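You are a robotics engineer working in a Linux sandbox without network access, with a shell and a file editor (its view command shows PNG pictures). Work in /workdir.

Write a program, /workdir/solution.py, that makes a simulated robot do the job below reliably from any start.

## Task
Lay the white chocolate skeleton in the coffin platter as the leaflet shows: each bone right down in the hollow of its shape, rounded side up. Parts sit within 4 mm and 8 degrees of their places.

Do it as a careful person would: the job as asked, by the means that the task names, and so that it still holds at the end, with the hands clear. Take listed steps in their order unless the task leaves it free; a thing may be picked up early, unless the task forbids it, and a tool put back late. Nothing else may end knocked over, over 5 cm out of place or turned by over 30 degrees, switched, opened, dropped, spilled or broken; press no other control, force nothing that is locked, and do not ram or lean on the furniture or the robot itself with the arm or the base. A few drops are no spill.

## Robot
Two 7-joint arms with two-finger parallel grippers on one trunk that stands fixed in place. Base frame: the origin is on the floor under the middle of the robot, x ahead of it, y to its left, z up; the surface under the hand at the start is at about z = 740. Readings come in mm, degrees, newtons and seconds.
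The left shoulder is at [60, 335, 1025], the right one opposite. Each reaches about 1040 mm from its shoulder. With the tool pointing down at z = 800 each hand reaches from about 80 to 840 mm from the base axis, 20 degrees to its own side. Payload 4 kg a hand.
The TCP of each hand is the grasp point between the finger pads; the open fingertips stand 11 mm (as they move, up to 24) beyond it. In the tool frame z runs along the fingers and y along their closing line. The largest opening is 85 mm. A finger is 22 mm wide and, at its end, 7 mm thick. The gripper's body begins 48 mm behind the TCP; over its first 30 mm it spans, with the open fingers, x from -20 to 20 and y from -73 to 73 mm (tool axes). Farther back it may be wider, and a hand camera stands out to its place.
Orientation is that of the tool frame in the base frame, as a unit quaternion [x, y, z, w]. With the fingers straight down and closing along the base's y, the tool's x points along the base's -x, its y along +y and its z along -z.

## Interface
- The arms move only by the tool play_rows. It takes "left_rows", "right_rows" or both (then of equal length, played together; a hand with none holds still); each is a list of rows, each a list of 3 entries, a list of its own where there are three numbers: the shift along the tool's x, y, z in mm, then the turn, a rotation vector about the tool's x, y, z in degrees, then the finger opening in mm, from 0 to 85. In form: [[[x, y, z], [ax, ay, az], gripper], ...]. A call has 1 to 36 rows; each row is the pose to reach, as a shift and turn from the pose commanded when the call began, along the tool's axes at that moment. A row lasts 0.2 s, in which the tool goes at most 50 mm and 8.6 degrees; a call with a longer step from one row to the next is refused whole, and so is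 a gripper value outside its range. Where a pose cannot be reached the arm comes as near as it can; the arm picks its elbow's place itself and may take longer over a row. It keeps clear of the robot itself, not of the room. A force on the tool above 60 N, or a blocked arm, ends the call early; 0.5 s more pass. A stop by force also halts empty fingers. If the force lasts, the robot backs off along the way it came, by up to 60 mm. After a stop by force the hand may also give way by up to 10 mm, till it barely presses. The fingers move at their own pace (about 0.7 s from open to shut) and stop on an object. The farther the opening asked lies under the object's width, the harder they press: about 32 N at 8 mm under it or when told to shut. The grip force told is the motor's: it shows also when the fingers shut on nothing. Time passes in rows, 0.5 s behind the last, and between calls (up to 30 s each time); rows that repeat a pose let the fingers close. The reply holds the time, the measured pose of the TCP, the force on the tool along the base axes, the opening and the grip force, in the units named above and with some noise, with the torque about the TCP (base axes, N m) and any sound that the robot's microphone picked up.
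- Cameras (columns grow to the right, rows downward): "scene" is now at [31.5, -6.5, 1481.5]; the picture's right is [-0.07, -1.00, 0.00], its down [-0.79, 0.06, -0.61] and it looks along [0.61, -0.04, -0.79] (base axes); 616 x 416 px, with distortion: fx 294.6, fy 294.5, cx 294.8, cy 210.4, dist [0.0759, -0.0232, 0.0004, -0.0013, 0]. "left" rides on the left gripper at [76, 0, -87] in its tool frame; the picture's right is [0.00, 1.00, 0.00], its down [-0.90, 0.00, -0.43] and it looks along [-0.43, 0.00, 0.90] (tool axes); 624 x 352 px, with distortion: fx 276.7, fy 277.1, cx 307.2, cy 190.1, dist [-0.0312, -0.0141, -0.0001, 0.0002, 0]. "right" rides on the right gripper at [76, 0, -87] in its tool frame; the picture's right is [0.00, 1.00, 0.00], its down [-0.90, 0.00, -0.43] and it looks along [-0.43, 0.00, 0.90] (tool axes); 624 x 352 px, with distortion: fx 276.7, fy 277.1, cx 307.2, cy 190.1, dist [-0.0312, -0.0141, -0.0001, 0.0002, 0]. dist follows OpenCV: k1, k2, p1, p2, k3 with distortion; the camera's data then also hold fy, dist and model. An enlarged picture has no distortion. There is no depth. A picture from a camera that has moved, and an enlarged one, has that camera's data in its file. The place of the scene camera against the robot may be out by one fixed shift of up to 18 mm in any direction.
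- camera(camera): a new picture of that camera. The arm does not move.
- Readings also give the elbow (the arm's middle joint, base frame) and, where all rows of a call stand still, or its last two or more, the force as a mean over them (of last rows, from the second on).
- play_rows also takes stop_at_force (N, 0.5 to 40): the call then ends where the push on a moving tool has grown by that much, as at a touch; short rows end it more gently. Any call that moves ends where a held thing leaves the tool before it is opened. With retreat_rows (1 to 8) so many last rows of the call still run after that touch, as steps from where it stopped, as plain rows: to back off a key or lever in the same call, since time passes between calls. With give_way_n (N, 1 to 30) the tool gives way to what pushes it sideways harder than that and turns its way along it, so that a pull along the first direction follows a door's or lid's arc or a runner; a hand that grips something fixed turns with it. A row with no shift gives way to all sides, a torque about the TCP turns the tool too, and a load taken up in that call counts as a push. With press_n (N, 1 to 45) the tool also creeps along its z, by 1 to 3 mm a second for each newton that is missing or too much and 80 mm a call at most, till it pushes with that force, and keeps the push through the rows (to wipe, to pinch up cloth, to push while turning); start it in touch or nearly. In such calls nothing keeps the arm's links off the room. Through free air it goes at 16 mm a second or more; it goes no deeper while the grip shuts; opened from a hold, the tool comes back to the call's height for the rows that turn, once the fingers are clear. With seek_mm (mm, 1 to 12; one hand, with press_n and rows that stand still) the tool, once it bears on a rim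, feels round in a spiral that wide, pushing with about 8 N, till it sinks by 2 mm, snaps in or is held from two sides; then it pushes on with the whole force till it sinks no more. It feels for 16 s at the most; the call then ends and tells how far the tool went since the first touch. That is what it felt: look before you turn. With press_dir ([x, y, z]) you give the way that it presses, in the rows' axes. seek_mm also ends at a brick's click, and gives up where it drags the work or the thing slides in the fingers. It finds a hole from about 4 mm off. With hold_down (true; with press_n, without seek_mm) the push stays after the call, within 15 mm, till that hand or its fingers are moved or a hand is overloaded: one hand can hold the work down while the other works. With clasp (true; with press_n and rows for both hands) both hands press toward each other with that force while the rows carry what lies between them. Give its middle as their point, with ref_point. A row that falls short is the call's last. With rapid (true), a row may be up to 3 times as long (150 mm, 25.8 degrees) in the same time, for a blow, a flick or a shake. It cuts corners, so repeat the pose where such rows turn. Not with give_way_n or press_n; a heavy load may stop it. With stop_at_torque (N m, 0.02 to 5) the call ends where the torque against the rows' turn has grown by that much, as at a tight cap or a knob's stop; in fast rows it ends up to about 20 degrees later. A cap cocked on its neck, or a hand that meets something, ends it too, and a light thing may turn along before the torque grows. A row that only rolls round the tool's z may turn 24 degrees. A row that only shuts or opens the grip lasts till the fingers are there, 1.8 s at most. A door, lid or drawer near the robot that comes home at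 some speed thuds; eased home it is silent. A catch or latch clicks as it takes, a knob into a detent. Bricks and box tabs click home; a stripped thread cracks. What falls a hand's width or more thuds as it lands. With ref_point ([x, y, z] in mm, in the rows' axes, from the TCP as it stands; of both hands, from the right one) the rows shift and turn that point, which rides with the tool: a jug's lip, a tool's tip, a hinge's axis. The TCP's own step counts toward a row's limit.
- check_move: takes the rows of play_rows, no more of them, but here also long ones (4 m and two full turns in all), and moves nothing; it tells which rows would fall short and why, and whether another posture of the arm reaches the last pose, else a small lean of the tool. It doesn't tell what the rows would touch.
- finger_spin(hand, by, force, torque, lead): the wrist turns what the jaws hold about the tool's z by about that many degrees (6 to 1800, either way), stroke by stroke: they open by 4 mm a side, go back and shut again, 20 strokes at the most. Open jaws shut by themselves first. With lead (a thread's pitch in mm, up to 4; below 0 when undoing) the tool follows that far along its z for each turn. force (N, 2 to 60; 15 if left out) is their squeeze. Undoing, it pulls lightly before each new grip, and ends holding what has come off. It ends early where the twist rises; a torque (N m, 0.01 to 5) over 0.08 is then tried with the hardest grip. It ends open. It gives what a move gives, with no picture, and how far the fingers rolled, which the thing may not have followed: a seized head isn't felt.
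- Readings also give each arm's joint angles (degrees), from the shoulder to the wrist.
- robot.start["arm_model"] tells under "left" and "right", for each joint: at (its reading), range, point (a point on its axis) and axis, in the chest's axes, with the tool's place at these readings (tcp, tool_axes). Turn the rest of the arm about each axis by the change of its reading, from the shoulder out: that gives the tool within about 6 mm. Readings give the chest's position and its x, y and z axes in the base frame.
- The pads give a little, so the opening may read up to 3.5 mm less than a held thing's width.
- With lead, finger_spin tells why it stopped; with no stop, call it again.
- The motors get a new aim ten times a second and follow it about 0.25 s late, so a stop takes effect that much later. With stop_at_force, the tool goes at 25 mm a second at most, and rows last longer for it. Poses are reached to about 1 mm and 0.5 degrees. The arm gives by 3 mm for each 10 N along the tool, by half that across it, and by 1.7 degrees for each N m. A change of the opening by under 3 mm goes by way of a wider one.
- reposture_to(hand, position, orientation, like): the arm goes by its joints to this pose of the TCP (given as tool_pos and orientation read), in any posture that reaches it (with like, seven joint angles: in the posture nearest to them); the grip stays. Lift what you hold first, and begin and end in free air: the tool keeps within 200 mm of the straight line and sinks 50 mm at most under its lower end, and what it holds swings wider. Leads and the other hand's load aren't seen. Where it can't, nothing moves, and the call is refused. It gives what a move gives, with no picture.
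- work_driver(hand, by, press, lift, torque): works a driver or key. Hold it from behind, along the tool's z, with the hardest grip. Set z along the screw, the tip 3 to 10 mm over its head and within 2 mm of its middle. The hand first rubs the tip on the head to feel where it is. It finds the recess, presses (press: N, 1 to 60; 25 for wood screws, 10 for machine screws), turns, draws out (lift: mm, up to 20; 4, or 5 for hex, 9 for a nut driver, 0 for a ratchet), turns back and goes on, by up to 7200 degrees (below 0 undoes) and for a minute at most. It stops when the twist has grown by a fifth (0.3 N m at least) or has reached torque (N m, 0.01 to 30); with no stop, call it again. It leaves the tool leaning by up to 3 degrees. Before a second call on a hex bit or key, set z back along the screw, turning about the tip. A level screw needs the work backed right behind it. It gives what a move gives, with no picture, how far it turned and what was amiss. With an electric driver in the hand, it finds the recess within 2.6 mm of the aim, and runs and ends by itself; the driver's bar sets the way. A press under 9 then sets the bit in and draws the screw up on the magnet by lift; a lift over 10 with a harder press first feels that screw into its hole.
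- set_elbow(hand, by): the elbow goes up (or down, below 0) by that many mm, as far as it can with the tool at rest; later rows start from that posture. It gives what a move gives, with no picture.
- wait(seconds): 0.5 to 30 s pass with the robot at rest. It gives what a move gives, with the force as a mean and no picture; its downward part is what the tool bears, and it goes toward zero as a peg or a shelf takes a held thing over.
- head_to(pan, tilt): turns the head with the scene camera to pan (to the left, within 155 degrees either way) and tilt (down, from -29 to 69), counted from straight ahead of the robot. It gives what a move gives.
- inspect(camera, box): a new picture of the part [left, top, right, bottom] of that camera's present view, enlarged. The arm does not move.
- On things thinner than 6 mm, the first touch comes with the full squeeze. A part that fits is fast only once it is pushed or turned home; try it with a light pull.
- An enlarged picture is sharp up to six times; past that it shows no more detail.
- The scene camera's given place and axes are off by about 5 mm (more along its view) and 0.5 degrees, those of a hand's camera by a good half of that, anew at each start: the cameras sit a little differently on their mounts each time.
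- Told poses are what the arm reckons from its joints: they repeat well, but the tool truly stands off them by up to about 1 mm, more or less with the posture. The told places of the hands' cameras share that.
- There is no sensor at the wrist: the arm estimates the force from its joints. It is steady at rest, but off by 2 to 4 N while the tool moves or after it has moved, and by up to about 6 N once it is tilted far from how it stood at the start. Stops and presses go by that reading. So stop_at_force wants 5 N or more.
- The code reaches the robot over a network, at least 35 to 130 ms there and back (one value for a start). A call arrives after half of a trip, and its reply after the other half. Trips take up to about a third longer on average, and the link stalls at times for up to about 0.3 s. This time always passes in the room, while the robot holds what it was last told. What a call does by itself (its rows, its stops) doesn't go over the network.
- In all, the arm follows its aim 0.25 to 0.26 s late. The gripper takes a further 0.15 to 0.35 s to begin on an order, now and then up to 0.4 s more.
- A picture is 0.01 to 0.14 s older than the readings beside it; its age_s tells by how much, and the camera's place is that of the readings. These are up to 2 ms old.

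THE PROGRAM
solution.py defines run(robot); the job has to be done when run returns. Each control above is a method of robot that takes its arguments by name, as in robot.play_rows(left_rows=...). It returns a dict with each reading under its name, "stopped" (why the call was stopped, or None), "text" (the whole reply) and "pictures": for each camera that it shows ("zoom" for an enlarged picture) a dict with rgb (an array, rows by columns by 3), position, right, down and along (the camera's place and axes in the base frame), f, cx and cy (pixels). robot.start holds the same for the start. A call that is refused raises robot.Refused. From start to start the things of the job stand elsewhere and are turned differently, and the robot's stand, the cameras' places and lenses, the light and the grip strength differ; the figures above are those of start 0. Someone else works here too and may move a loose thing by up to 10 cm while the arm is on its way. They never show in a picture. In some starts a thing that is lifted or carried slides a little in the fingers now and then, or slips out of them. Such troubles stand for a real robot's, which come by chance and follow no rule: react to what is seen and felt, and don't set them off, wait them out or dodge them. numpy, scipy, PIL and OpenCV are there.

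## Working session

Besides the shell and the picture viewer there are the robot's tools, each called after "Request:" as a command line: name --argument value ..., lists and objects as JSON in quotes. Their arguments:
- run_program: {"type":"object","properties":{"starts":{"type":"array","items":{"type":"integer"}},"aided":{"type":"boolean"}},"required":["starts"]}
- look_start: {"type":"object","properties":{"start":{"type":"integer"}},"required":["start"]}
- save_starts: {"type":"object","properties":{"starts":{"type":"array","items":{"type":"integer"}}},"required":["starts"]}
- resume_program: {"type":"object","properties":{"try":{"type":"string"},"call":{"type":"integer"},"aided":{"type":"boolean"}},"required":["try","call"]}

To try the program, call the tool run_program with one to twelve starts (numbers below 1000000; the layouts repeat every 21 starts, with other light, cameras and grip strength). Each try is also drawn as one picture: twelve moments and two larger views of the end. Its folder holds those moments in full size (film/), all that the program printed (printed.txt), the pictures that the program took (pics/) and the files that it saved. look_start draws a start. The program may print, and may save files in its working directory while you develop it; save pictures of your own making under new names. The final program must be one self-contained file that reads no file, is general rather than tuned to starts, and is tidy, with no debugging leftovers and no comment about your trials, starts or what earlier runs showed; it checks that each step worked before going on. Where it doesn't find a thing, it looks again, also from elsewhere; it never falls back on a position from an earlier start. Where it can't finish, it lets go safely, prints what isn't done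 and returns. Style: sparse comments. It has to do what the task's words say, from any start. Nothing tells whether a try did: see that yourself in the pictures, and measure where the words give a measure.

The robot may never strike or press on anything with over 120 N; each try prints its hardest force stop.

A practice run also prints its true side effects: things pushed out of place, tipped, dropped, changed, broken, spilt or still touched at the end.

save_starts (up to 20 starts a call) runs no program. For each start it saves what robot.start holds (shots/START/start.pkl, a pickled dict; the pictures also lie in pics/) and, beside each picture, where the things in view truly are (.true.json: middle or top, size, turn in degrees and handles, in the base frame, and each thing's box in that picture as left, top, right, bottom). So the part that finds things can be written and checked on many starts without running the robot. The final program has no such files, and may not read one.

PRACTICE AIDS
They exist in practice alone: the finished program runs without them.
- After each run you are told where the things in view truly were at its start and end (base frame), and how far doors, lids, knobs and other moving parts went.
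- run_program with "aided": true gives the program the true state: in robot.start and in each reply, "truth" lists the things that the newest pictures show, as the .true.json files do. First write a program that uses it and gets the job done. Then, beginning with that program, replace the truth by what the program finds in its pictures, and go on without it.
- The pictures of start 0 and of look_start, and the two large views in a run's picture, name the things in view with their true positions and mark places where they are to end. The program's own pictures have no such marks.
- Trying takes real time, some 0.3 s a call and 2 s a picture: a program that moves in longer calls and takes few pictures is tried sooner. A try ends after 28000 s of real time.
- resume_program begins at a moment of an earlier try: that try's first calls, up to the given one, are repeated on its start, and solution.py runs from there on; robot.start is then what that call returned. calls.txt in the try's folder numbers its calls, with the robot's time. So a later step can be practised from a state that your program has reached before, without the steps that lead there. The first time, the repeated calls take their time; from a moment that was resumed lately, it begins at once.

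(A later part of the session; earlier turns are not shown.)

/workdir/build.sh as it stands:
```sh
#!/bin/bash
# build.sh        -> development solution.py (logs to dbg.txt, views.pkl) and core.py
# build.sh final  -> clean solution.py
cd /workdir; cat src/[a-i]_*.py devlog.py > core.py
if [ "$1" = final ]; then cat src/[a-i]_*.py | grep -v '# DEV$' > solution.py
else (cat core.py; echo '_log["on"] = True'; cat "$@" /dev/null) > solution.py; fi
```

```bash
cd /workdir && cat src/f_arm.py src/g_plan.py
```

```text
# ---------------------------------------------------------------- arms

DOWN = np.diag([1.0, -1.0, -1.0])
TIP = 20 * Z  # about where a bone is held, in the tool frame


class Trouble(Exception):
    """A step did not work out."""


def tool_axes(yaw, lean=(0, 0, 0)):
    return turn(lean) @ turn(yaw * Z) @ DOWN


def yaw_and_lean(frame):
    lean = swing(-Z, frame[:3, 2])
    return bearing(turn(-lean) @ frame[:3, 0]), lean


def way_up(tool):
    """The steepest direction that runs along the finger pads."""
    return unit(Z - tool[2, 1] * tool[:3, 1])


def zoom_box(lens, camera, points):
    """The box of a camera's plain picture that holds the points, in that picture's proportions."""
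    q = apply(inverse(camera), points)
    flat = np.clip(q[:, :2] / np.maximum(q[:, 2:], 1), -1.2, 1.2)
    k1, k2 = lens.get("dist", (0, 0))[:2]
    squared = (flat ** 2).sum(1, keepdims=True)
    pixels = flat * (1 + k1 * squared + k2 * squared ** 2) * lens["f"] + (lens["cx"], lens["cy"])
    size = np.array(lens["rgb"].shape[1::-1])
    low, high = pixels.min(0).clip(0, size), pixels.max(0).clip(0, size)
    half = size / 2 * max(((high - low) / size).max(), 1 / 6)
    middle = np.clip((low + high) / 2, half, size - half)
    return np.r_[middle - half, middle + half].round().astype(int).tolist()


def ball(point, radius):
    return point + radius * unit(np.array([way for way in itertools.product((-1, 0, 1), repeat=3) if any(way)]))


class Head:
    def __init__(self, robot):
        self.robot, self.lens, self.correction = robot, robot.start["pictures"]["scene"], np.eye(4)

    def turn_to(self, pan, tilt):
        self.robot.head_to(pan=float(pan), tilt=float(np.clip(tilt, -29, 69)))
        self.lens = self.robot.camera(camera="scene")["pictures"]["scene"]

    def look(self, points=None):
        box = [0, 0, *self.lens["rgb"].shape[1::-1]]
        if points is not None:
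            box = zoom_box(self.lens, View(self.lens, self.correction).frame, points)
        view = View(self.robot.inspect(camera="scene", box=box)["pictures"]["zoom"], self.correction)
        keep(view)  # DEV
        return view


class Arm:
    def __init__(self, robot, side):
        self.robot, self.side, self.sign = robot, side, 1 if side == "left" else -1
        self.reply = start = robot.start
        model = start["arm_model"][side]
        joints = np.array([model["point"][1], model["point"][3], model["point"][5], model["tcp"]])
        self.upper, self.fore, self.hand = np.linalg.norm(np.diff(joints, axis=0), axis=1)
        self.shoulder = np.r_[model["point"][0][:2], joints[0, 2]] + start["chest position"]
        self.aim, self.opening = self.measured(), 85.0  # as commanded
        self.lens = start["pictures"][side]
        self.mount = pose(self.aim[:3, :3].T @ View(self.lens).told[:3, :3], (76, 0, -87))
        self.correction = np.eye(4)  # of the camera on its mount
        self.offset = np.zeros(3)  # of the tool as the pictures place it, against its readings
        self.load = np.zeros((0, 3))  # points of a held bone, in the tool frame
        self.home = pose(tool_axes(-40 * self.sign), self.shoulder + (270, 190 * self.sign, -25))

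    def read(self, name):
        return np.array(self.reply[f"{self.side}_{name}"])

    def measured(self):
        return pose(Rotation.from_quat(self.read("orientation")).as_matrix(), self.read("tool_pos"))

    @property
    def tool(self):
        return shifted(self.aim, self.offset)

    def posture(self, frames):
        """Stretch, wrist bend, forearm twist, hand roll and elbow of tool poses, with the elbow on top."""
        x, y, z, position = np.moveaxis(frames[..., :3, :], -1, 0)
        span = position - self.hand * z - self.shoulder
        stretch = np.linalg.norm(span, axis=-1, keepdims=True)
        along = (self.upper ** 2 - self.fore ** 2 + stretch ** 2) / (2 * stretch)
        hinge = unit(np.cross(Z, span))
        elbow = unit(span) * along + np.cross(unit(span), hinge) * np.sqrt(np.maximum(self.upper ** 2 - along ** 2, 0))
        forearm = unit(span - elbow)
        axis = unit(np.cross(forearm, z))
        bend, twist = (np.degrees(np.arccos(np.clip((a * b).sum(-1), -1, 1))) for a, b in ((forearm, z), (axis, hinge)))
        roll = np.degrees(np.arctan2((axis * x).sum(-1), -(axis * y).sum(-1)))
        return stretch[..., 0], bend, twist, roll, elbow + self.shoulder

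    def strain(self, frames, slack=0):
        """0 for easy tool poses, more toward the joints' ends, and infinite where out of reach."""
        stretch, bend, twist, roll, _ = self.posture(frames)
        spare = np.array([(self.upper + self.fore - 10 - stretch) / 30, (stretch - 300) / 80, (110 - bend) / 15,
                          (bend - 18) / 15, (105 - twist) / 30, (166 - np.abs(roll)) / 25])
        return np.where((spare > -slack).all(0), 5 * (np.clip(1 - spare, 0, 1) ** 2).sum(0), np.inf)

    def path(self, start, goal, step=45):
        """Poses along a straight line, with the hand turning the way that its last joint allows."""
        (yaw, lean), (last_yaw, last_lean) = yaw_and_lean(start), yaw_and_lean(goal)
        rolls = self.posture(np.array([start, goal]))[3]
        if apart(start, self.tool)[1] < 1:
            actual = -self.sign * self.read("joint angles")[6]
            rolls[0] = actual + wrap(rolls[0] - actual)
        spin = rolls[1] - rolls[0] + wrap(last_yaw - yaw - rolls[1] + rolls[0])
        first, last = apply(start, TIP), apply(goal, TIP)
        count = int(max(np.linalg.norm(last - first) / step, (abs(spin) + np.linalg.norm(last_lean - lean)) / 8.2)) + 1
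        poses = []
        for part in np.arange(1, count + 1) / count:
            axes = tool_axes(yaw + part * spin, lean + part * (last_lean - lean))
            poses.append(pose(axes, first + part * (last - first) - axes @ TIP))
        return poses

    def play(self, poses, **options):
        """Moves through the poses; returns why it stopped early, if it did."""
        poses = [shifted(frame, -self.offset) for frame in poses]
        for first in range(0, len(poses), 36):
            part = poses[first:first + 36]
            steps = [inverse(self.aim) @ frame for frame in part]
            rows = [[step[:3, 3].round(3).tolist(), turn_of(step).round(3).tolist(), self.opening] for step in steps]
            self.reply = self.robot.play_rows(**{f"{self.side}_rows": rows}, **options)
            error = difference(self.measured(), part[-1])
            note(self.side, "play", len(rows), part[-1][:3, 3], error, self.read("joint angles"), self.read("ft_force"), self.read("opening"), self.read("gripper_force"), self.reply["t"], self.reply["stopped"], [line for line in self.reply["text"].split("\n") if "sound" in line or "reach" in line])  # DEV
            if self.reply["stopped"]:
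                self.aim = self.measured()
                return self.reply["stopped"]
            if np.linalg.norm(error[:3]) > 8 or np.linalg.norm(error[3:]) > 3:
                self.aim = self.measured()
                return "the arm fell short"
            self.aim = nudged(part[-1], (0.0 if options else 0.15) * error)
        return None

    def routes(self, goal, ground):
        """Ways to a pose: straight up, across above everything, and straight down."""
        points = np.vstack([hand_points(round(self.opening)), self.load])
        middle = (self.tool[:3, 3] + goal[:3, 3]) / 2
        hubs = [self.shoulder + unit((middle - self.shoulder) * [1, 1, 0]) * reach for reach in (520, 430)]

        def raised(frame, level):
            return shifted(frame, max(0, level - apply(frame, points)[:, 2].min()) * Z)

        for rise, hub in itertools.product((14, 30, 60, 110), [None] + hubs):
            ends = [raised(frame, ground.top + rise) for frame in (self.tool, goal)]
            via = [] if hub is None else [pose(end[:3, :3], (*hub[:2], end[2, 3])) for end in ends]
            stops = [ends[0], *via, ends[1]]
            across = [frame for a, b in zip(stops, stops[1:]) for frame in self.path(a, b)]
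            swept = [apply(frame, points) for frame in across]
            if all(part[:, 2].min() > ground.top + 8 and ground.clearance(part) > 0 for part in swept):
                up, down = ([] if apart(a, b)[0] < 1 else [a] + self.path(a, b, 20) + [b]
                            for a, b in ((self.tool, ends[0]), (ends[1], goal)))
                yield up[1:] + across + (down or [goal])

    def travel(self, goal, ground):
        if max(apart(self.tool, goal)) < 0.5:
            return
        for slack in (0.3, 1.5, np.inf):
            for route in self.routes(goal, ground):
                if np.isfinite(self.strain(np.array(route), slack)).all():
                    stopped = self.play(route)
                    if stopped:
                        raise Trouble(stopped)
                    return self.raise_elbow()
        raise Trouble("no free way for the arm")

    def lower(self, goal, force=7):
        """Goes to a pose, slowly at the end and only as far as a first touch; returns how far short it stayed."""
        near = shifted(goal, unit(self.tool[:3, 3] - goal[:3, 3]) * min(8, apart(self.tool, goal)[0]))
        stopped = self.play(self.path(self.tool, near, 5) + self.path(near, goal, 2.1) + [goal], stop_at_force=force)
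        return max(self.tool[2, 3] - goal[2, 3], 0.01) if stopped else 0.0

    def rise(self, distance):
        goal = shifted(self.tool, distance * way_up(self.tool))
        return self.play(self.path(self.tool, goal, 9) + [goal])

    def grip(self, opening):
        self.opening = float(np.clip(opening, 0, 85))
        self.play([self.tool] * 2)

    def holds(self):
        return self.read("gripper_force") > 5 and self.read("opening") > self.opening + 0.5

    def viewpoints(self, ground, point, yaw, distance, offsets):
        """Tool poses side by side, turned about as asked, from which the camera sees a point clear of the fingers."""
        hinge = unit(np.cross(point - self.shoulder, Z))
        sight = self.mount[:3, 3] + distance * unit(Z - 0.23 * X)
        options = []
        for spin, lean in itertools.product(range(-180, 180, 15), range(-20, 61, 10)):
            axes = tool_axes(yaw + spin, lean * hinge)
            frames = np.array([pose(axes, point - axes @ (sight + (*offset, 0))) for offset in offsets])
            slant = angle(axes @ (Z - 0.23 * X), -Z)
            options.append((2 * self.strain(frames).max() + 0.1 * abs(lean) + 0.012 * slant ** 2 + 0.12 * abs(spin), frames))
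        for cost, frames in sorted(options, key=lambda option: option[0]):
            if np.isfinite(cost) and all(ground.clearance(apply(frame, hand_points(85))) > 45 for frame in frames):
                return list(min(frames, frames[::-1], key=lambda order: apart(order[0], self.tool)[0]))
        return []

    def unwind(self):
        """Goes home by the joints, out of whatever posture the arm is in."""
        self.play(self.path(self.tool, shifted(self.tool, (self.home[2, 3] - 40 - self.tool[2, 3]) * Z)))
        try:
            self.reply = self.robot.reposture_to(
                hand=self.side, position=self.home[:3, 3].tolist(), like=[-35, 7, 0, 108, 0, 65, 75],
                orientation=Rotation.from_matrix(self.home[:3, :3]).as_quat().tolist())
        except self.robot.Refused as refusal:
            raise Trouble(refusal) from refusal
        self.aim = self.measured()

    def raise_elbow(self):
        elbow = self.posture(self.aim)[4]
        span = unit(apply(self.aim, -self.hand * Z) - self.shoulder)
        if angle(np.cross(span, elbow - self.shoulder), np.cross(span, self.read("elbow") - self.shoulder)) > 45:
            rise = elbow[2] - self.read("elbow")[2]
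            if rise > 30:
                with contextlib.suppress(self.robot.Refused):
                    self.reply = self.robot.set_elbow(hand=self.side, by=float(min(0.85 * rise, 300)))
                note("elbow", rise, self.read("joint angles"), difference(self.measured(), self.aim), self.reply["t"])  # DEV

    def look(self, points):
        box = zoom_box(self.lens, self.tool @ self.mount @ self.correction, points)
        view = View(self.robot.inspect(camera=self.side, box=box)["pictures"]["zoom"], self.correction)
        view.tool, view.opening = view.told @ inverse(self.mount), float(self.read("opening"))
        self.offset = self.offset + 0.2 * (view.tool[:3, 3] - self.read("tool_pos") - self.offset)
        keep(view)  # DEV
        return view


# ---------------------------------------------------------------- choosing a grasp

PITCHES = np.arange(-60, 61, 5)
ROLLS = np.array([0, -0.5, 0.5, -1, 1])  # as parts of the most that is allowed
RELEASE_GAP, FINGER_MARGIN = 2.0, 1.2


class Bone:
    def __init__(self, shape, frame):
        self.shape, self.frame = shape, frame
        self.hollow, self.examined = None, False
        self.failed = []  # tool poses from which it could not be taken


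class Goal:
    """A pose to let a bone go at: in a hollow, or on the table for a new grasp."""

    def __init__(self, frame, hollow=None, cost=0.0):
        self.frame, self.hollow, self.cost = frame, hollow, cost


class Plan:
    def __init__(self, arm, goal, grip, gap, hold, pick, place, cost):
        self.arm, self.goal, self.grip, self.gap, self.cost = arm, goal, grip, gap, cost
        self.hold = hold  # the bone in the tool frame
        self.pick, self.place = pick, place  # tool poses


def room(ground, tool, grip, gap, rises=(0,)):
    hand = apply(tool, np.vstack([hand_points(grip.width + 2 * gap), hand_points(grip.width)[:120]]))
    return min(ground.clearance(hand + rise * way_up(tool)) for rise in rises) - FINGER_MARGIN


def easiest(arms, grip, tools, frame, limit):
    """For each arm and grasp, the cost and the bone's pose at the best of the small sideways leans up to a limit."""
    pivot, hinge = apply(frame, grip.middle), unit(np.cross(frame[:3, :3] @ grip.closing, Z))
    frames = np.array([pose(lean, pivot - lean @ pivot) @ frame for lean in (turn(hinge * r * limit) for r in ROLLS)])
    poses = frames[:, None] @ tools
    lean = np.degrees(np.arccos(np.clip(-poses[..., 2, 2], -1, 1)))
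    costs = np.where(lean < 58, 0.1 * lean + 0.004 * lean ** 2, np.inf) + 1.4 * limit * np.abs(ROLLS)[:, None]
    costs = np.array([costs + arm.strain(poses) for arm in arms])
    return costs.min(1), frames[costs.argmin(1)]


def landing_lean(shape, grip):
    return min(7, np.degrees(1.2 / (shape.corners @ grip.closing).max()))


def reachable_grasps(arms, bone, goals, rough):
    """Ways to hold the bone with which an arm reaches both it and a goal, the easiest first."""
    found = []
    for grip, sign in itertools.product(bone.shape.grips, (1, -1)):
        closing, up = sign * grip.closing, bone.frame[2, :3]
        if abs(up @ closing) > 0.7 or not (grip.firm or rough):
            continue
        fingers = [turn(closing * pitch) @ unit(closing * (up @ closing) - up) for pitch in PITCHES]
        tools = np.array([pose(np.column_stack([np.cross(closing, z), closing, z]), grip.middle - fingertip(grip.width) * z)
                          for z in fingers])
        pick_costs, sources = easiest(arms, grip, tools, bone.frame, min(10, np.degrees(5 / grip.width)) * (1 + rough))
        for goal in goals:
            if abs(goal.frame[2, :3] @ closing) < 0.1 and np.isfinite(pick_costs).any():
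                goal_costs, ends = easiest(arms, grip, tools, goal.frame, landing_lean(bone.shape, grip))
                totals = grip.cost + 0.5 * grip.skew + goal.cost + pick_costs + goal_costs
                found += [(totals[a, p], arms[a], goal, grip, tools[p], sources[a, p], ends[a, p])
                          for a, p in np.argwhere(np.isfinite(totals))]
    return sorted(found, key=lambda grasp: grasp[0])


def deepest(ground, tool, grip, aside, gap, depth):
    """How far past the bone's middle the fingertips can go, up to the given depth; None if hardly at all."""
    for _ in range(3):
        spare = room(ground, tool @ pose(position=(aside, 0, depth)), grip, gap)
        if spare >= 0:
            return depth if room(ground, tool @ pose(position=(aside, 0, depth)), grip, gap, (7, 22)) >= 0 else None
        depth -= (spare - 0.05) / tool[2, 2]
        if depth < -5:
            break
    return None


def purchase(grip, hold):
    """Over how many mm of the bone's height the pads hold it; 0 if they would meet another part of it."""
    def under_pads(points, margin):
        q = apply(hold, points)
        return (np.abs(q[:, 0]) < 11 + margin) & (q[:, 2] < fingertip(grip.width) + max(margin, 0))

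    return 0 if under_pads(grip.bulges, 1).any() else 11.5 * min(under_pads(face, -1).mean() for face in grip.faces)


def plan_move(arms, ground, bone, goals, rough=False):
    """The best plan that takes the bone to one of the goals with the hand clear of all else, or None."""
    best, entries = None, {}
    for cost, arm, goal, grip, tool, source, end in reachable_grasps(arms, bone, goals, rough):
        if best and cost + 1 > best.cost:
            break
        cost += 12 * sum(apart(source @ tool, failed)[1] < 30 for failed in bone.failed)
        for aside, gap in itertools.product((0, -3, 3, -6, 6, -8, 8)[:5 + 2 * rough], (6, 3, 1.8)[:2 + rough]):
            total = cost + 0.7 * abs(aside) + 18 / gap - 3
            if best and total > best.cost:
                continue
            key = (source @ tool).tobytes(), aside, gap
            if key not in entries:
                depth = deepest(ground, source @ tool, grip, aside, gap, 5.0)
                entries[key] = depth, 0 if depth is None else purchase(grip, inverse(tool @ pose(position=(aside, 0, depth))))
            depth, held = entries[key]
            if held < 3.2 or best and total + 2 * max(0, 7 - held) > best.cost - 0.3:
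                continue
            depth = deepest(ground, end @ tool, grip, aside, RELEASE_GAP, depth)
            if depth is None:
                continue
            grasp = tool @ pose(position=(aside, 0, depth))
            held = purchase(grip, inverse(grasp))
            total += 2 * max(0, 7 - held)
            if held >= 3.2 and (not best or total < best.cost):
                best = Plan(arm, goal, grip, gap, inverse(grasp), source @ grasp, end @ grasp, total)
    return best


def plan_release(plan, ground, shape, goals):
    """Changes a plan to the best of the goals that can be reached with the bone held as it is, if there is one."""
    options = []
    for goal in goals:
        costs, ends = easiest([plan.arm], plan.grip, inverse(plan.hold)[None], goal.frame, landing_lean(shape, plan.grip))
        place = ends[0, 0] @ inverse(plan.hold)
        if np.isfinite(costs[0, 0]) and room(ground, place, plan.grip, RELEASE_GAP - 0.5) > -FINGER_MARGIN:
            options.append((costs[0, 0] + goal.cost + 0.05 * apart(place, plan.arm.tool)[1], goal, place))
    if options:
        _, plan.goal, plan.place = min(options, key=lambda option: option[0])
    return bool(options)


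def seats(platter, hollows):
    return [Goal(shifted(platter @ hollow.seat @ twin, 0.7 * Z), hollow)
            for hollow in hollows for twin in hollow.shape.twins]


def free_spots(arms, ground, board):
    """Level, empty places on or just beside the board that suit the arms, the best first."""
    half = BOARD_OUTLINE.max(0) + 105
    spots = apply(board, lifted(np.array(list(itertools.product(*(np.arange(-h, h + 1, 30) for h in half)))), 0))
    disc = lifted(np.array([p for p in itertools.product(range(-96, 97, 8), repeat=2) if np.hypot(*p) <= 96]), 0)
    rated = []
    for spot in spots:
        awkward = max(abs(np.linalg.norm((spot - arm.shoulder)[:2]) - 520) for arm in arms)
        if awkward < 200:
            level = ground.heights(spot[None])[0]
            free = np.linalg.norm(disc[ground.heights(spot + disc) != level], axis=1).min(initial=96)
            if free >= 48 and level < board[2, 3] + 1:
                rated.append((0.25 * awkward - free + 30 * (level < board[2, 3] - 1), np.r_[spot[:2], level]))
    chosen = []
    for _, spot in sorted(rated, key=lambda pair: pair[0]):
        if all(np.linalg.norm(spot - other) > 80 for other in chosen):
            chosen.append(spot)
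    return chosen[:3]


def resting_turns(bone):
    """Attitudes to set a bone down in, with their costs: first nearer to upright, then as it lies."""
    up = bone.frame[2, :3]
    face = levelled(bone.frame)[0][2, :3].round()
    if face[2] < 0:
        ups = [-X] if bone.shape is SKULL else [X] if bone.shape in (RIBS, PELVIS) else [Y, -Y]
    else:
        ups = [Z]
    better = []
    for new_up in ups:
        axis = np.cross(new_up, up)
        hinge = np.where(np.abs(axis) == np.abs(axis).max(), np.sign(axis), 0)
        for short in (0, 10, 20) if angle(new_up, up) > 20 and not new_up[0] else (0,):
            better.append((turn(swing(turn(short * hinge) @ new_up, Z)), 0.6 * short))
    return [better] if face[2] > 0 else [better, [(levelled(bone.frame)[0][:3, :3], 0)]]


def rests(shape, attitudes, spot):
    frames = [(pose(turn(yaw * Z) @ attitude), cost) for attitude, cost in attitudes for yaw in range(0, 360, 30)]
    return [Goal(shifted(frame, spot + (1 - shape.lowest(frame)) * Z), cost=cost) for frame, cost in frames]


def plan_next(takers, arms, ground, board, platter, bone, hollows):
    """Straight into a hollow if that can be done well; else to a free spot, turned toward upright."""
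    direct = plan_move(takers, ground, bone, seats(platter, hollows)) if bone.frame[2, 2] > 0.7 else None
    if direct and direct.cost < 40:
        return direct
    spots = free_spots(arms, ground, board)
    for attitudes, spot, rough in itertools.product(resting_turns(bone), spots, (False, True)):
        goals = rests(bone.shape, attitudes, spot)
        for _ in range(6):
            plan = plan_move(takers, ground, bone, goals, rough)
            if not plan:
                break
            flat = pose(levelled(plan.goal.frame)[0][:3, :3])
            if flat[2, 2] < 0.7 or not hollows:
                return plan
            then = plan_move(arms, ground, Bone(bone.shape, shifted(flat, spot + HALF * Z)), seats(platter, hollows))
            if then:
                return direct if direct and direct.cost < then.cost + 15 else plan
            goals = [goal for goal in goals if apart(goal.frame, plan.goal.frame)[1] > 25]
    return direct
```

```bash
cd /workdir && cat src/h_scene.py
```

```text
# ---------------------------------------------------------------- what the robot knows of the table

NOMINAL_TABLE = 740.0
ON_LEVEL = stiffness((5, 5, 0.02), (0.01, 0.01, 2))  # a thing that can only slide and turn


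def outline_of(frame, outline, margin=0.0):
    return apply(frame, lifted(outline + margin * np.sign(outline - outline.mean(0)), 0))


class Scene:
    def __init__(self, robot):
        self.head, self.arms = Head(robot), [Arm(robot, "left"), Arm(robot, "right")]
        self.table = NOMINAL_TABLE
        self.platter = self.board = self.leaflet = self.held = None
        self.bones = []
        self.leads = []  # pale spots that the head could not make out
        self.blanks = []  # places where a hand found nothing

    def ground(self, without=None):
        bones = [bone for bone in self.bones if bone not in (without, self.held)]
        return Ground(self.table, self.board, self.platter, self.leaflet, bones)

    def covers(self, without=None):
        return [apply(bone.frame, solid) for bone in self.bones if bone is not without for solid in bone.shape.solids]

    def empty_hollows(self):
        return [hollow for hollow in HOLLOWS if all(bone.hollow is not hollow for bone in self.bones)]

    def seated(self):
        return [bone for bone in self.bones if bone.hollow]

    def loose(self):
        return [bone for bone in self.bones if not bone.hollow and bone is not self.held]

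    def surplus(self, shape):
        return sum(bone.shape is shape for bone in self.bones) - sum(hollow.shape is shape for hollow in HOLLOWS)

    def over_platter(self, point):
        return outside(PLATTER_OUTLINE, apply(inverse(self.platter), point)) < 0

    def park(self, arm):
        """Takes an arm out of the head's view; one that holds a bone waits low over a corner of the board."""
        if len(arm.load):
            corner = min(outline_of(self.board, BOARD_OUTLINE, -40), key=lambda point: np.linalg.norm(point - arm.shoulder))
            arm.travel(pose(arm.home[:3, :3], corner + 85 * Z), self.ground())
        elif apart(arm.tool, arm.home)[0] > 10:
            try:
                arm.travel(arm.home, self.ground())
            except Trouble:
                arm.unwind()

    def go(self, arm, goal):
        for other in self.arms:
            if other is not arm:
                self.park(other)
        arm.travel(goal, self.ground())

    def pictures(self, arm, point, yaw, radius, offsets, distance=215):
        frames = arm.viewpoints(self.ground(), point, yaw, distance, offsets)
        if not frames:
            raise Trouble("no place to look from")
        views = []
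        for frame in frames:
            self.go(arm, frame)
            views.append(arm.look(ball(point, radius)))
        return views

    def begin(self):
        """Clears the view, finds the platter and measures all cameras against it."""
        for arm in self.arms:
            arm.play(arm.path(arm.tool, arm.home))
            arm.raise_elbow()
        for gaze in (None, (0, 50), (30, 50), (-30, 50), (0, 35), (0, 65)):
            if gaze:
                self.head.turn_to(*gaze)
            if self.find_furniture():
                self.calibrate()
                return
        raise Trouble("the platter and its board were not found")

    def find_furniture(self):
        view = self.head.look()
        platter = find_platter(view, self.table + BOARD_HEIGHT + PLATTER_HEIGHT)
        board = None if platter is None else find_board(view, platter)
        if board is None:
            return False
        self.move_platter(platter)
        self.board, self.leaflet = board, find_leaflet(view, platter, self.table)
        return True

    def calibrate(self):
        cameras, sightings = [*self.arms, self.head], []

        def sight(camera):
            view = camera.look(outline_of(self.platter, PLATTER_OUTLINE, 35))
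            rough = sweep(view, 2, PLATTER_OUTLINE, self.platter, 32, 0)[0]
            fit = align(PLATTER, rough, [view], stiffness(20, 2), (4, 2.5, 1.5, 0.7, 0.3))
            keep_fit("calibrate", fit, [view])  # DEV
            if fit.share > 0.6:
                spread = np.linalg.inv(fit.information) + np.linalg.inv(stiffness(0.4, 0.08))
                weights = np.linalg.cholesky(np.linalg.inv(spread)).T
                sightings.append((cameras.index(camera), view.told, inverse(view.frame) @ fit.frame, weights))

        sight(self.head)
        for arm in self.arms:
            ahead = bearing(self.platter[:3, 3] - arm.shoulder)
            for spin in (-100, 0, 100):
                yaw = ahead + arm.sign * spin
                for frame in arm.viewpoints(self.ground(), self.platter[:3, 3], yaw, 260, [(0, -100), (0, 100)]):
                    with contextlib.suppress(Trouble):
                        self.go(arm, frame)
                    sight(arm)

        def unpack(values):
            platter = nudged(self.platter, np.r_[values[:3], 0, 0, values[3]])
            return platter, [nudged(np.eye(4), step) for step in values[4:22].reshape(3, 6)], values[22:].reshape(3, 3)

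        def misfit(values):
            platter, corrections, strays = unpack(values)
            expected = np.repeat([3, 0.35, 3, 0.35, 12, 0.5, 0.6, 0.6, 0.6], 3)
            errors = [weights @ difference(told @ corrections[index] @ seen, shifted(platter, strays[index]))
                      for index, told, seen, weights in sightings]
            return np.concatenate(errors + [values[4:] / expected, [values[2] / 0.3]])

        self.platter, corrections, _ = unpack(least_squares(misfit, np.zeros(31), loss="soft_l1", f_scale=2).x)
        self.table = self.platter[2, 3] - BOARD_HEIGHT - PLATTER_HEIGHT
        for camera, correction in zip(cameras, corrections):
            camera.correction = correction
        note("calibrated", self.platter[:3, 3], bearing(self.platter[:3, 0]), *[difference(c, np.eye(4)) for c in corrections])  # DEV
        [note("  misfit", index, difference(told @ corrections[index] @ seen, self.platter)) for index, told, seen, _ in sightings]  # DEV

    def move_platter(self, frame):
        for bone in self.bones:
            if bone.hollow:
                bone.frame = frame @ inverse(self.platter) @ bone.frame
        self.platter = frame

    def survey(self):
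        """Finds everything anew with the head."""
        for arm in sorted(self.arms, key=lambda arm: -apart(arm.tool, arm.home)[0]):
            self.park(arm)
        before = self.platter
        if not self.find_furniture():
            raise Trouble("the platter is out of sight")
        close = self.head.look(outline_of(self.platter, PLATTER_OUTLINE, 20))
        fit = align(PLATTER, self.platter, [close], ON_LEVEL, (3, 1.5, 0.7), covers=self.covers(self.held))
        keep_fit("survey", fit, [close])  # DEV
        self.move_platter(before if apart(fit.frame, before)[0] < 1.5 and apart(fit.frame, before)[1] < 0.5 else fit.frame)
        wide = self.head.look(outline_of(self.board, BOARD_OUTLINE, 150))
        self.board = align(BOARD, self.board, [wide], ON_LEVEL, (4, 2)).frame
        keep_fit("survey", align(BOARD, self.board, [wide], ON_LEVEL, (1,)), [wide])  # DEV
        if self.leaflet is not None:
            self.leaflet = align(LEAFLET, self.leaflet, [wide], ON_LEVEL, (6, 3, 2)).frame
            keep_fit("survey", align(LEAFLET, self.leaflet, [wide], ON_LEVEL, (1,)), [wide])  # DEV
        earlier = self.bones
        unseen = [bone for bone in self.loose() if not wide.shows(bone.frame[None, :3, 3], self.hands())[0]]
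        self.bones = [bone for bone in earlier if bone is self.held or bone in unseen or self.still_in(close, bone)]
        self.leads, zooms = [], [close]
        for spot in pale_spots(wide, self.board, self.platter, 150):
            for _ in range(4):
                spot = spot[wide.shows(spot, self.pale_things() + self.hands(), 3)]
                if len(spot) < 30 or not self.make_out(wide, spot, zooms):
                    break
        for bone, old in itertools.product(self.bones, earlier):
            if bone.shape is old.shape and apart(bone.frame, old.frame)[0] < 10:
                bone.failed = old.failed

    def still_in(self, view, bone):
        if not bone.hollow:
            return False
        top = apply(bone.frame, lifted(boundary(bone.shape.outline(-3), 3.0)[0], HALF))
        rim = apply(self.platter, lifted(boundary([0.95 * PLATTER_OUTLINE], 10.0)[0], 0))
        pale, dark = (view.sample(view.project(points[None]))[0, :, 1] for points in (top, rim))
        return np.mean(pale > np.median(dark) + 0.5) > 0.7

    def hands(self):
        return [apply(arm.tool, np.vstack([hand_points(85), arm.load])) for arm in self.arms]

    def pale_things(self):
        return self.covers(self.held) + ([] if self.leaflet is None else [outline_of(self.leaflet, LEAFLET_OUTLINE)])

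    def make_out(self, wide, spot, zooms):
        """Adds the bone that best explains a pale spot, if one does."""
        ground = Ground(self.table, self.board, self.platter, None, [])
        seeds = [spot.mean(0)]
        for point in spot[::3]:
            if np.linalg.norm(seeds - point, axis=1).min() > 15:
                seeds.append(point)
        fits = []
        for seed in seeds[:14]:
            seed = wide.on_level(wide.project(seed[None]), ground.heights(seed + ball(0, 14)).mean() + HALF)[0]
            if not any(zoom.shows(ball(seed, 42)).all() for zoom in zooms):
                zooms.append(self.head.look(ball(seed, 45)))
            view = max(zooms, key=lambda zoom: (zoom.shows(ball(seed, 42)).sum(), zoom.focal))
            fits.append(recognise([view], seed, known=self.seated() + self.loose()))
            fits[-1].view = view  # DEV
            if fits[-1].share > 0.85:
                break
        fit = best_of(fits)
        keep_fit("spot", fit, [fit.view], size=len(spot), tries=len(fits))  # DEV
        taken = self.blanks + [bone.frame[:3, 3] for bone in self.bones if bone is not self.held]
        if fit.share < 0.62 or any(np.linalg.norm(fit.frame[:3, 3] - place) < 10 for place in taken):
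            self.leads.append(spot.mean(0))
            return False
        self.bones.append(Bone(fit.model, fit.frame))
        return True

    def identify(self, views, place, shapes=SHAPES):
        """The bone near a place in several pictures, at rest on what is under it; None if there is none."""
        floor = self.platter[2, 3] + 0.5 if self.over_platter(place) else None
        fit = recognise(views, place, shapes, self.seated(), floor=floor)
        keep_fit("recognise", fit, views)  # DEV
        others = [bone for bone in self.seated() + self.loose() if np.linalg.norm(bone.frame[:3, 3] - place) > 11]
        under = Ground(self.table, self.board, self.platter, None, others).heights(apply(fit.frame, fit.model.skin))
        square = squared_up(fit, views, floor=floor)
        if square.score > (0.7 if np.ptp(under) == 0 and floor is None else 0.96) * fit.score:
            fit = square
        if not fit.model.marks and side_vote(fit, views) < 0:
            score, share = fit.score, fit.share
            fit = align(fit.model, fit.frame @ pose(turn(180 * X)), views, stiffness(2, 0.5), (0.6, 0.3), floor=floor)
            fit.score, fit.share = score, share
        keep_fit("examine", fit, views, vote=side_vote(fit, views))  # DEV
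        levels = self.table + np.cumsum([0, BOARD_HEIGHT, PLATTER_HEIGHT - HOLLOW_DEPTH, HOLLOW_DEPTH])
        drop = min(levels - fit.model.lowest(fit.frame), key=abs)
        if abs(drop) < 2.5:
            ray = fit.frame[:3, 3] - np.mean([view.eye for view in views], axis=0)
            fit.frame = shifted(fit.frame, ray * drop / ray[2])
        return fit if fit.share > 0.7 else None

    def examine(self, arm, point, yaw):
        """Looks at a place from three sides; returns the bone that lies there, if any."""
        near = [bone for bone in self.loose() if 1 < np.linalg.norm(bone.frame[:3, 3] - point) < 70]
        radius = max([46] + [np.linalg.norm(bone.frame[:3, 3] - point) + 0.7 * bone.shape.radius for bone in near])
        first, middle, last = self.pictures(arm, point, yaw, radius, [(15, -100), (-45, 0), (15, 100)])
        views = [middle, first, last]
        fit = self.identify(views, point)
        if fit and abs(fit.frame[2, 2]) < 0.6:
            across = yaw + (bearing(fit.frame[:3, 2]) - yaw) % 180 - 90
            sides = self.pictures(arm, fit.frame[:3, 3], across, fit.model.radius + 10, [(0, -130), (0, 130)], 185)
            fit = self.identify(views + sides, point) or fit
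        self.board = align(BOARD, self.board, views, stiffness((0.3, 0.3, 0.01), 0.003), (2, 1), covers=self.covers()).frame
        for bone in near:
            neighbour = self.identify(views, bone.frame[:3, 3])
            if neighbour:
                self.record(neighbour, bone.frame[:3, 3])
        if not fit:
            self.blanks.append(point)
        return fit and self.record(fit, point)

    def record(self, fit, place):
        same = [bone for bone in self.bones
                if min(np.linalg.norm(bone.frame[:3, 3] - point) for point in (place, fit.frame[:3, 3])) < 9]
        bone = same[0] if same else Bone(fit.model, fit.frame)
        self.bones = [other for other in self.bones if other not in same] + [bone]
        bone.shape, bone.frame, bone.hollow, bone.examined = fit.model, fit.frame, self.seated_in(fit), True
        return bone

    def comb(self, arm, point, shapes):
        """Tries the shapes all round a point, also on top of other bones; returns where one of them lies, if it does."""
        first, middle, last = self.pictures(arm, point, yaw_and_lean(arm.tool)[0], 105, [(0, -90), (-30, 0), (0, 90)], 250)
        found = []
        for offset in itertools.product(range(-80, 81, 20), repeat=2):
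            if np.hypot(*offset) < 95:
                found += guesses(Patch(middle, point + (*offset, 0), self.seated() + self.loose()), shapes, 1)
        places = []
        for _, _, frame in sorted(found, key=lambda guess: -guess[0]):
            if all(np.linalg.norm(frame[:3, 3] - place) > 12 for place in places):
                places.append(frame[:3, 3])
        fits = [self.identify([middle, first, last], place, shapes) for place in places[:6]]
        fits = [fit for fit in fits if fit and all(apart(fit.frame, bone.frame)[0] > 9 for bone in self.bones)]
        return best_of(fits).frame[:3, 3] if fits else None

    def seated_in(self, fit, platter=None):
        local = inverse(self.platter if platter is None else platter) @ fit.frame
        top = apply(local, fit.model.corners)[:, 2].max() + HOLLOW_DEPTH - 2 * HALF
        for hollow in HOLLOWS:
            errors = [apart(local, hollow.seat @ twin) for twin in hollow.shape.twins]
            if hollow.shape is fit.model and top < 2.5 and any(shift < 3 and spin < 8 for shift, spin in errors):
                return hollow
        return None

    def check_seats(self, arm, point, radius):
        """Looks at the platter round a point and notes which of the bones there lie right down in their hollows."""
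        views = self.pictures(arm, point, yaw_and_lean(arm.tool)[0], radius + 35, [(0, -85), (0, 85)], 190)
        platter = align(PLATTER, self.platter, views, stiffness((5, 5, 1), (0.1, 0.1, 2)), covers=self.covers())
        keep_fit("check", platter, views)  # DEV
        if platter.share < 0.55:
            raise Trouble("the platter has moved")
        for bone in self.bones:
            if bone.hollow and np.linalg.norm(bone.frame[:3, 3] - point) < radius:
                fit = align(bone.shape, platter.frame @ inverse(self.platter) @ bone.frame, views, stiffness(4, (3, 3, 6)),
                            (2, 1, 0.5, 0.3), floor=platter.frame[2, 3] + 0.5)
                keep_fit("check", fit, views, seat=min((difference(inverse(platter.frame) @ fit.frame, bone.hollow.seat @ t) for t in bone.shape.twins), key=np.linalg.norm))  # DEV
                bone.frame = self.platter @ inverse(platter.frame) @ fit.frame
                bone.hollow = self.seated_in(fit, platter.frame) if fit.share > 0.7 else None
```

```bash
cd /workdir && cat src/i_job.py devlog.py lim2.py odd.py
```

```text
# ---------------------------------------------------------------- the job

HOVER = 22.0
SQUEEZE = 5.0  # how far under a bone's width the fingers are told to go


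class Job:
    def __init__(self, robot):
        self.scene = Scene(robot)
        self.plan = None
        self.lost = None  # where a bone last left the fingers unasked

    def work(self):
        scene = self.scene
        scene.begin()
        tries = dict.fromkeys(HOLLOWS, 0)
        surveyed = checked = False
        for _ in range(90):
            waiting = [hollow for hollow in scene.empty_hollows() if tries[hollow] < 12]
            if checked and not waiting:
                break
            try:
                if not surveyed:
                    self.back_off()
                    scene.survey()
                    surveyed = True
                checked = False
                if scene.held:
                    self.replan()
                    self.deliver()
                elif waiting:
                    tries[waiting[0]] += 1
                    self.advance(waiting[0].shape, tries[waiting[0]])
                else:
                    self.check_all()
                    checked = True
            except Trouble as trouble:
                note("TROUBLE", trouble)  # DEV
                print(f"Looking again: {trouble}")
                surveyed = False

    def nearest_arm(self, point):
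        return min(self.scene.arms, key=lambda arm: abs(np.linalg.norm((point - arm.shoulder)[:2]) - 480))

    def hollows_for(self, shape):
        return [hollow for hollow in self.scene.empty_hollows() if hollow.shape is shape]

    def plan_for(self, bone, arms, hollows):
        scene = self.scene
        plan = plan_next(arms, scene.arms, scene.ground(bone), scene.board, scene.platter, bone, hollows)
        note("plan", bone.shape.name, *((plan.arm.side, "width", plan.grip.width, "gap", plan.gap, "cost", plan.cost, "hold", apply(plan.hold, plan.grip.middle), "pick", *yaw_and_lean(plan.pick), "place", plan.place[:3, 3], *yaw_and_lean(plan.place), bool(plan.goal.hollow)) if plan else ()))  # DEV
        return plan

    def advance(self, shape, attempt):
        """Brings a bone of this shape one move nearer to its hollow."""
        scene = self.scene
        if self.lost is not None and len(scene.bones) < len(HOLLOWS):
            self.search([other for other in SHAPES if scene.surplus(other) < 0])
        self.lost = None
        for bone in scene.loose():
            if scene.over_platter(bone.frame[:3, 3]) and len(bone.failed) < 4:
                if self.move(bone, self.hollows_for(shape) if bone.shape is shape else []):
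                    return
        loose = [bone for bone in scene.loose() if bone.shape is shape]
        if not loose:
            if not self.search([shape], thorough=attempt % 3 == 0):
                raise Trouble(f"no {shape.name} was found")
            return
        bone = min(loose, key=lambda bone: (len(bone.failed) // 2, not bone.examined))
        if not self.move(bone, self.hollows_for(shape)):
            others = [other for other in scene.loose() if other is not bone and apart(other.frame, bone.frame)[0] < 75]
            if not others or not self.move(others[attempt % len(others)], []):
                raise Trouble(f"no way to take the {shape.name}")

    def move(self, bone, hollows):
        """Looks at a bone with the hand that is to take it, and moves it. False if there is no way to take it."""
        scene, shape = self.scene, bone.shape
        if bone.examined:
            plan = self.plan_for(bone, scene.arms, hollows)
        else:
            upright = Bone(shape, pose(turn(bearing(bone.frame[:3, 0]) * Z), (*bone.frame[:2, 3], scene.board[2, 3] + HALF)))
            plan = plan_move(scene.arms, scene.ground(bone), upright, seats(scene.platter, hollows))
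        for _ in range(2):
            point = bone.frame[:3, 3]
            arm = plan.arm if plan else self.nearest_arm(point)
            bone = scene.examine(arm, point, yaw_and_lean(plan.pick if plan else arm.tool)[0])
            if not bone:
                raise Trouble(f"the {shape.name} is not where it was")
            if bone.shape is not shape or bone.hollow:
                return True
            plan = self.plan_for(bone, [arm], hollows) or self.plan_for(bone, scene.arms, hollows)
            if not plan:
                return False
            if plan.arm is arm:
                break
        self.plan = plan
        self.take(bone)
        self.deliver()
        return True

    def take(self, bone):
        scene, plan, arm = self.scene, self.plan, self.plan.arm
        arm.opening = min(85.0, plan.grip.width + 2 * plan.gap)
        scene.go(arm, shifted(plan.pick, HOVER * way_up(plan.pick)))
        view = arm.look(ball(bone.frame[:3, 3], bone.shape.radius + 12))
        fit = align(bone.shape, bone.frame, [view], stiffness((1, 1, 0.05), (0.2, 0.2, 1.5)))
        keep_fit("pregrasp", fit, [view], step=difference(fit.frame, bone.frame))  # DEV
        if fit.share < 0.55 or apart(fit.frame, bone.frame)[0] > 3:
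            bone.failed.append(plan.pick)
            raise Trouble(f"the {bone.shape.name} has moved")
        pick = shifted(plan.pick, 0.5 * (fit.frame[:3, 3] - bone.frame[:3, 3]))
        short = arm.lower(pick)
        if short:
            arm.rise(1)
            plan.hold = inverse(pose(pick[:3, :3], arm.tool[:3, 3])) @ pick @ plan.hold
        if short > 3:
            bone.failed.append(plan.pick)
            raise Trouble("a finger met something")
        arm.grip(plan.grip.width - SQUEEZE)
        if not arm.holds() or arm.read("opening") > plan.grip.width + 2:
            bone.failed.append(plan.pick)
            arm.grip(plan.grip.width + 2 * plan.gap)
            raise Trouble(f"the fingers did not close well on the {bone.shape.name}")
        scene.held, arm.load = bone, apply(plan.hold, bone.shape.corners[::3])
        bone.failed.append(plan.pick)
        if arm.rise(HOVER) or not arm.holds():
            raise Trouble(f"the {bone.shape.name} did not come up")
        bone.failed = []

    def replan(self, into_hollow=True):
        """Chooses anew where the held bone goes."""
        scene, plan, bone = self.scene, self.plan, self.scene.held
        ground = scene.ground()
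        hollows = self.hollows_for(bone.shape) if into_hollow and plan.goal.hollow else []
        if plan_release(plan, ground, bone.shape, seats(scene.platter, hollows)):
            return
        planned = plan.place @ plan.hold
        attitudes = [(levelled(planned)[0][:3, :3], 0), (planned[:3, :3], 15), (levelled(plan.pick @ plan.hold)[0][:3, :3], 40)]
        for extra, spot in itertools.product((0, 3, 8), free_spots(scene.arms, ground, scene.board)):
            if plan_release(plan, ground, bone.shape, rests(bone.shape, attitudes, spot + extra * Z)):
                return
        raise Trouble(f"no place to set the {bone.shape.name} down")

    def look_at_hold(self):
        """Measures how the bone sits in the fingers; returns the picture."""
        plan, arm, bone = self.plan, self.plan.arm, self.scene.held
        view = arm.look(ball(plan.goal.frame[:3, 3] + 8 * Z, 62))
        frame = view.tool @ plan.hold
        prior = stiffness((1.5, 1, 0.15), (0.3, 1.0, 1.5), view.tool[:3, :3])
        fit = align(bone.shape, frame, [view], prior)
        keep_fit("held", fit, [view], step=difference(inverse(view.tool) @ fit.frame, plan.hold))  # DEV
        free = stiffness((4, 0.5, 4), (0.5, 12, 2), view.tool[:3, :3])
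        starts = [view.tool @ nudged(plan.hold, np.array([x, 0, z, 0, pitch, 0.0]))
                  for x, z, pitch in itertools.product((0, -4, 4), (0, 4), (0, -12, 12))]
        slid = best_of([align(bone.shape, start, [view], free, (2, 1, 0.5, 0.3)) for start in starts])
        keep_fit("slid", slid, [view], step=difference(inverse(view.tool) @ slid.frame, plan.hold))  # DEV
        if slid.score > fit.score + 0.12 * fit.count:
            fit = slid
        if fit.share > 0.55:
            plan.hold = inverse(view.tool) @ fit.frame
        bone.frame = view.tool @ plan.hold
        return view

    def deliver(self):
        scene, plan, arm, bone = self.scene, self.plan, self.plan.arm, self.scene.held
        for attempt in range(7):
            scene.go(arm, shifted(plan.place, HOVER * Z))
            view = self.look_at_hold()
            goal, seen = plan.goal, scene.platter
            if goal.hollow:
                fit = align(PLATTER, scene.platter, [view], ON_LEVEL, (2, 1, 0.5, 0.3), covers=scene.covers())
                keep_fit("hover", fit, [view], step=apply(fit.frame, goal.hollow.seat[:3, 3]) - apply(scene.platter, goal.hollow.seat[:3, 3]))  # DEV
                if fit.share < 0.5:
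                    raise Trouble("the platter has moved")
                seen = fit.frame
            before = plan.place
            if not plan_release(plan, scene.ground(), bone.shape, [goal]):
                self.replan()
                continue
            if apart(before, plan.place)[1] > 6:
                continue
            place = shifted(seen @ inverse(scene.platter) @ plan.place, -0.7 * Z)
            arm.play(arm.path(arm.tool, shifted(place, 14 * Z), 6))
            short = arm.lower(place)
            if not arm.holds():
                raise Trouble(f"the {bone.shape.name} slipped out of the fingers")
            if short < (2 if goal.hollow else 5):
                return self.release()
            arm.rise(HOVER - short)
            if not goal.hollow:
                raise Trouble("something lies in the way")
            self.replan(attempt < 2)
        raise Trouble(f"the {bone.shape.name} could not be set down")

    def release(self):
        scene, plan, arm, bone = self.scene, self.plan, self.plan.arm, self.scene.held
        gap = next((gap for gap in (6, 3.5) if room(scene.ground(), plan.place, plan.grip, gap) > -1), RELEASE_GAP)
        arm.grip(plan.grip.width + 2 * gap)
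        scene.held, arm.load = None, arm.load[:0]
        bone.frame, bone.hollow = shifted(levelled(plan.goal.frame)[0], -0.7 * Z), plan.goal.hollow
        arm.rise(HOVER)
        if bone.hollow:
            scene.check_seats(arm, bone.frame[:3, 3], 30)

    def back_off(self):
        """Takes the hands up off whatever they are near, and notes whether a bone has been lost."""
        scene = self.scene
        for arm in scene.arms:
            if len(arm.load):
                arm.grip(arm.opening)
                if not arm.holds():
                    self.lost = apply(arm.tool, TIP)
                    scene.bones.remove(scene.held)
                    scene.held, arm.load = None, arm.load[:0]
            if arm.tool[2, 3] < scene.ground().top + 30:
                arm.rise(HOVER)

    def places_to_search(self, shapes, thorough):
        scene = self.scene
        doubtful = [bone for bone in scene.loose() if not bone.examined]
        yield from [bone.frame[:3, 3] for bone in doubtful if scene.surplus(bone.shape) > 0] + scene.leads
        areas = [apply(scene.platter, np.array([x, 0, 14])) for x in (-120, 0, 120)]
        if self.lost is not None:
            areas.sort(key=lambda area: np.linalg.norm(area - self.lost))
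            areas.insert(0, np.r_[self.lost[:2], scene.ground().heights(self.lost[None])[0] + HALF])
        if thorough:
            areas += [apply(scene.board, np.array([x, y, 2])) for x in range(-455, 456, 130) for y in (-195, -65, 65, 195)]
        for index, area in enumerate(areas):
            with contextlib.suppress(Trouble):
                yield scene.comb(self.nearest_arm(area), area, shapes)
            if index == 2:
                yield from [bone.frame[:3, 3] for bone in scene.loose() if not bone.examined]

    def search(self, shapes, thorough=False):
        """Looks closely wherever a missing bone might be; tells whether one has turned up."""
        scene = self.scene
        before = sum(scene.surplus(shape) for shape in shapes)
        for point in self.places_to_search(shapes, thorough):
            if point is not None:
                arm = self.nearest_arm(point)
                with contextlib.suppress(Trouble):
                    scene.examine(arm, point, yaw_and_lean(arm.tool)[0])
                if sum(scene.surplus(shape) for shape in shapes) > before:
                    return True
        return False

    def check_all(self):
        for x in (-115, -20, 85, 140):
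            point = apply(self.scene.platter, x * X)
            self.scene.check_seats(self.nearest_arm(point), point, 65)

    def finish(self):
        """Sets down anything still held, takes the hands clear and tells what is not done."""
        scene = self.scene
        if scene.platter is not None:
            for arm in scene.arms:
                try:
                    if len(arm.load):
                        arm.lower(shifted(arm.tool, (scene.table - apply(arm.tool, arm.load)[:, 2].min()) * Z))
                        arm.grip(self.plan.grip.width + 2 * RELEASE_GAP)
                        arm.load = arm.load[:0]
                    scene.park(arm)
                except Trouble as trouble:
                    print(f"The {arm.side} arm could not be parked: {trouble}")
        missing = [hollow.shape.name for hollow in scene.empty_hollows()]
        print(f"Not laid in the platter: {', '.join(missing)}." if missing else "The skeleton is laid in the platter.")


def run(robot):
    job = Job(robot)
    try:
        job.work()
    except (Trouble, robot.Refused) as trouble:
        print(f"Stopped: {trouble}")
    job.finish()


import pickle as _pickle
import time as _time
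import traceback as _traceback
np.set_printoptions(precision=2, suppress=True, linewidth=250)
_log = {"file": None, "views": [], "t0": _time.time(), "on": False, "truth": [], "calls": 0}


def note(*a):
    if _log["on"]:
        _log["file"] = _log["file"] or open("dbg.txt", "w")
        print(f"{_time.time() - _log['t0']:.0f} c{_log['calls']}", *[round(float(x), 2) if isinstance(x, (float, np.floating)) else x for x in a], file=_log["file"], flush=True)


def keep(view):
    view.number = len(_log["views"])
    _log["views"].append(view.number)
    if _log["on"]:
        data = {k: v for k, v in vars(view).items() if k not in ("log", "rgb")}
        data["png"], data["truth"], data["call"] = cv2.imencode(".png", view.rgb)[1], _log["truth"], _log["calls"]
        with open("views.pkl", "ab") as f:
            _pickle.dump(("view", data), f)


def keep_fit(tag, fit, views, **more):
    name = getattr(fit.model, "name", {id(PLATTER): "platter", id(BOARD): "board", id(LEAFLET): "leaflet"}.get(id(fit.model)))
    rivals = [g for g in getattr(fit, "rivals", []) if g.model is not fit.model or min(apart(fit.frame, g.frame @ t)[1] for t in g.model.twins) > 40]
    true = ()
    if _log["truth"] and hasattr(fit.model, "name"):
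        t = min((t for t in _log["truth"] if "centre" in t), key=lambda t: np.linalg.norm(t["centre"] - fit.frame[:3, 3]) + 99 * ("choc" not in t["name"]))
        true = ("| TRUE", "ok" if t["name"].endswith(name) else "WRONG " + t["name"], (fit.frame[:3, 3] - t["centre"]).round(1), t["yaw"], t["tilt"])
    note("FIT", tag, [v.number for v in views], name, fit.frame[:3, 3].round(1), "yaw", round(bearing(fit.frame[:3, 0]), 1), "tilt", round(angle(fit.frame[:3, 2], Z), 1),
         f"score {fit.score:.0f}/{fit.count}", "share", fit.share, *(("2nd", round(best_of(rivals).score)) if rivals else ()), *[x for kv in more.items() for x in kv], *true)
    if _log["on"]:
        with open("views.pkl", "ab") as f:
            _pickle.dump(("fit", dict(tag=tag, name=name, frame=fit.frame, views=[v.number for v in views], share=fit.share, more=more)), f)


class _Spy:
    def __init__(self, robot):
        self._robot, self.start, self.Refused = robot, robot.start, robot.Refused

    def __getattr__(self, name):
        def call(**kw):
            try:
                reply = getattr(self._robot, name)(**kw)
            except self.Refused as why:
                note("REFUSED", name, why)
                raise
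            _log["calls"] += 1
            if reply.get("pictures"):
                _log["truth"] = reply.get("truth") or []
            return reply
        return call


_run = run


def run(robot):
    try:
        _run(_Spy(robot))
    except Exception:
        note(_traceback.format_exc())
        print(_traceback.format_exc()[-700:])
    note("END")
_bo = Job.back_off
def _limited2(self, n=[0]):
    n[0] += 1
    if n[0] > 7: raise RuntimeError("dev limit troubles")
    return _bo(self)
Job.back_off = _limited2
# odd.py RUNGLOB... : noteworthy log lines
import sys,re,glob,numpy as np
def arr(l,k):
    m=re.search(k+r' \[([^\]]*)\]',l); return np.array(m.group(1).split(),float)
for g in sys.argv[1:]:
  for d in sorted(glob.glob('runs/'+g)):
    print('==',d)
    for l in open(d+'/dbg.txt'):
        l=re.sub(r' +',' ',l.rstrip()).replace('[ ','['); w=l.split(); show=False
        if len(w)<3: continue
        if w[2]=='FIT':
            tag=w[3]; sh=float(re.search(r'share ([\d.]+)',l).group(1)); sc=float(re.search(r'score (-?\d+)',l).group(1))
            if ' board ' in l: show=tag=='survey' and sh<.6
            elif tag=='examine':
                vote=float(re.search(r'vote (-?[\d.]+)',l).group(1)) if 'vote' in l and ('upper' in l or 'thigh' in l) else 9
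                m=re.search(r'2nd (-?\d+)',l); t=float(re.search(r'tilt ([\d.]+)',l).group(1))
                show=vote<2 or sh<.8 or (m and float(m.group(1))>.85*sc) or 'WRONG' in l or ('TRUE' in l and abs(t-float(w[-1]))>5)
            elif tag=='pregrasp': show=sh<.65 or np.abs(arr(l,'step')).max()>1.5
            elif tag=='held': show=sh<.72 or np.abs(arr(l,'step')/[1,1,1,2,2,2]).max()>1.6; held=sc; hs=show
            elif tag=='slid': show=hs or sc>held*1.15+5
            elif tag=='hover': show=sh<.85 or np.abs(arr(l,'step')).max()>2.2
            elif tag=='check': show=sh<.85 or ('seat' in l and np.abs(arr(l,'seat')/[1.6,1.6,1.2,3,3,4]).max()>1)
            elif tag in('calibrate','survey'): show=sh<.8
        elif 'play' in w[3:4]:
            show=not l.endswith('None []')
            if show: l=' '.join(w[:14])+' ...'+l[l.find('stopped') if 'stopped' in l else -90:][:90]
        elif w[2] in('TROUBLE','REFUSED','Traceback') or 'Error' in l: show=True
        if show: print(l[:int(230)])
```

```bash
cd /workdir && sed -i 's/n\[0\] > 7/n[0] > 12/' lim2.py && ./build.sh lim2.py && python -c "import solution"
```

```text
(no output)
```

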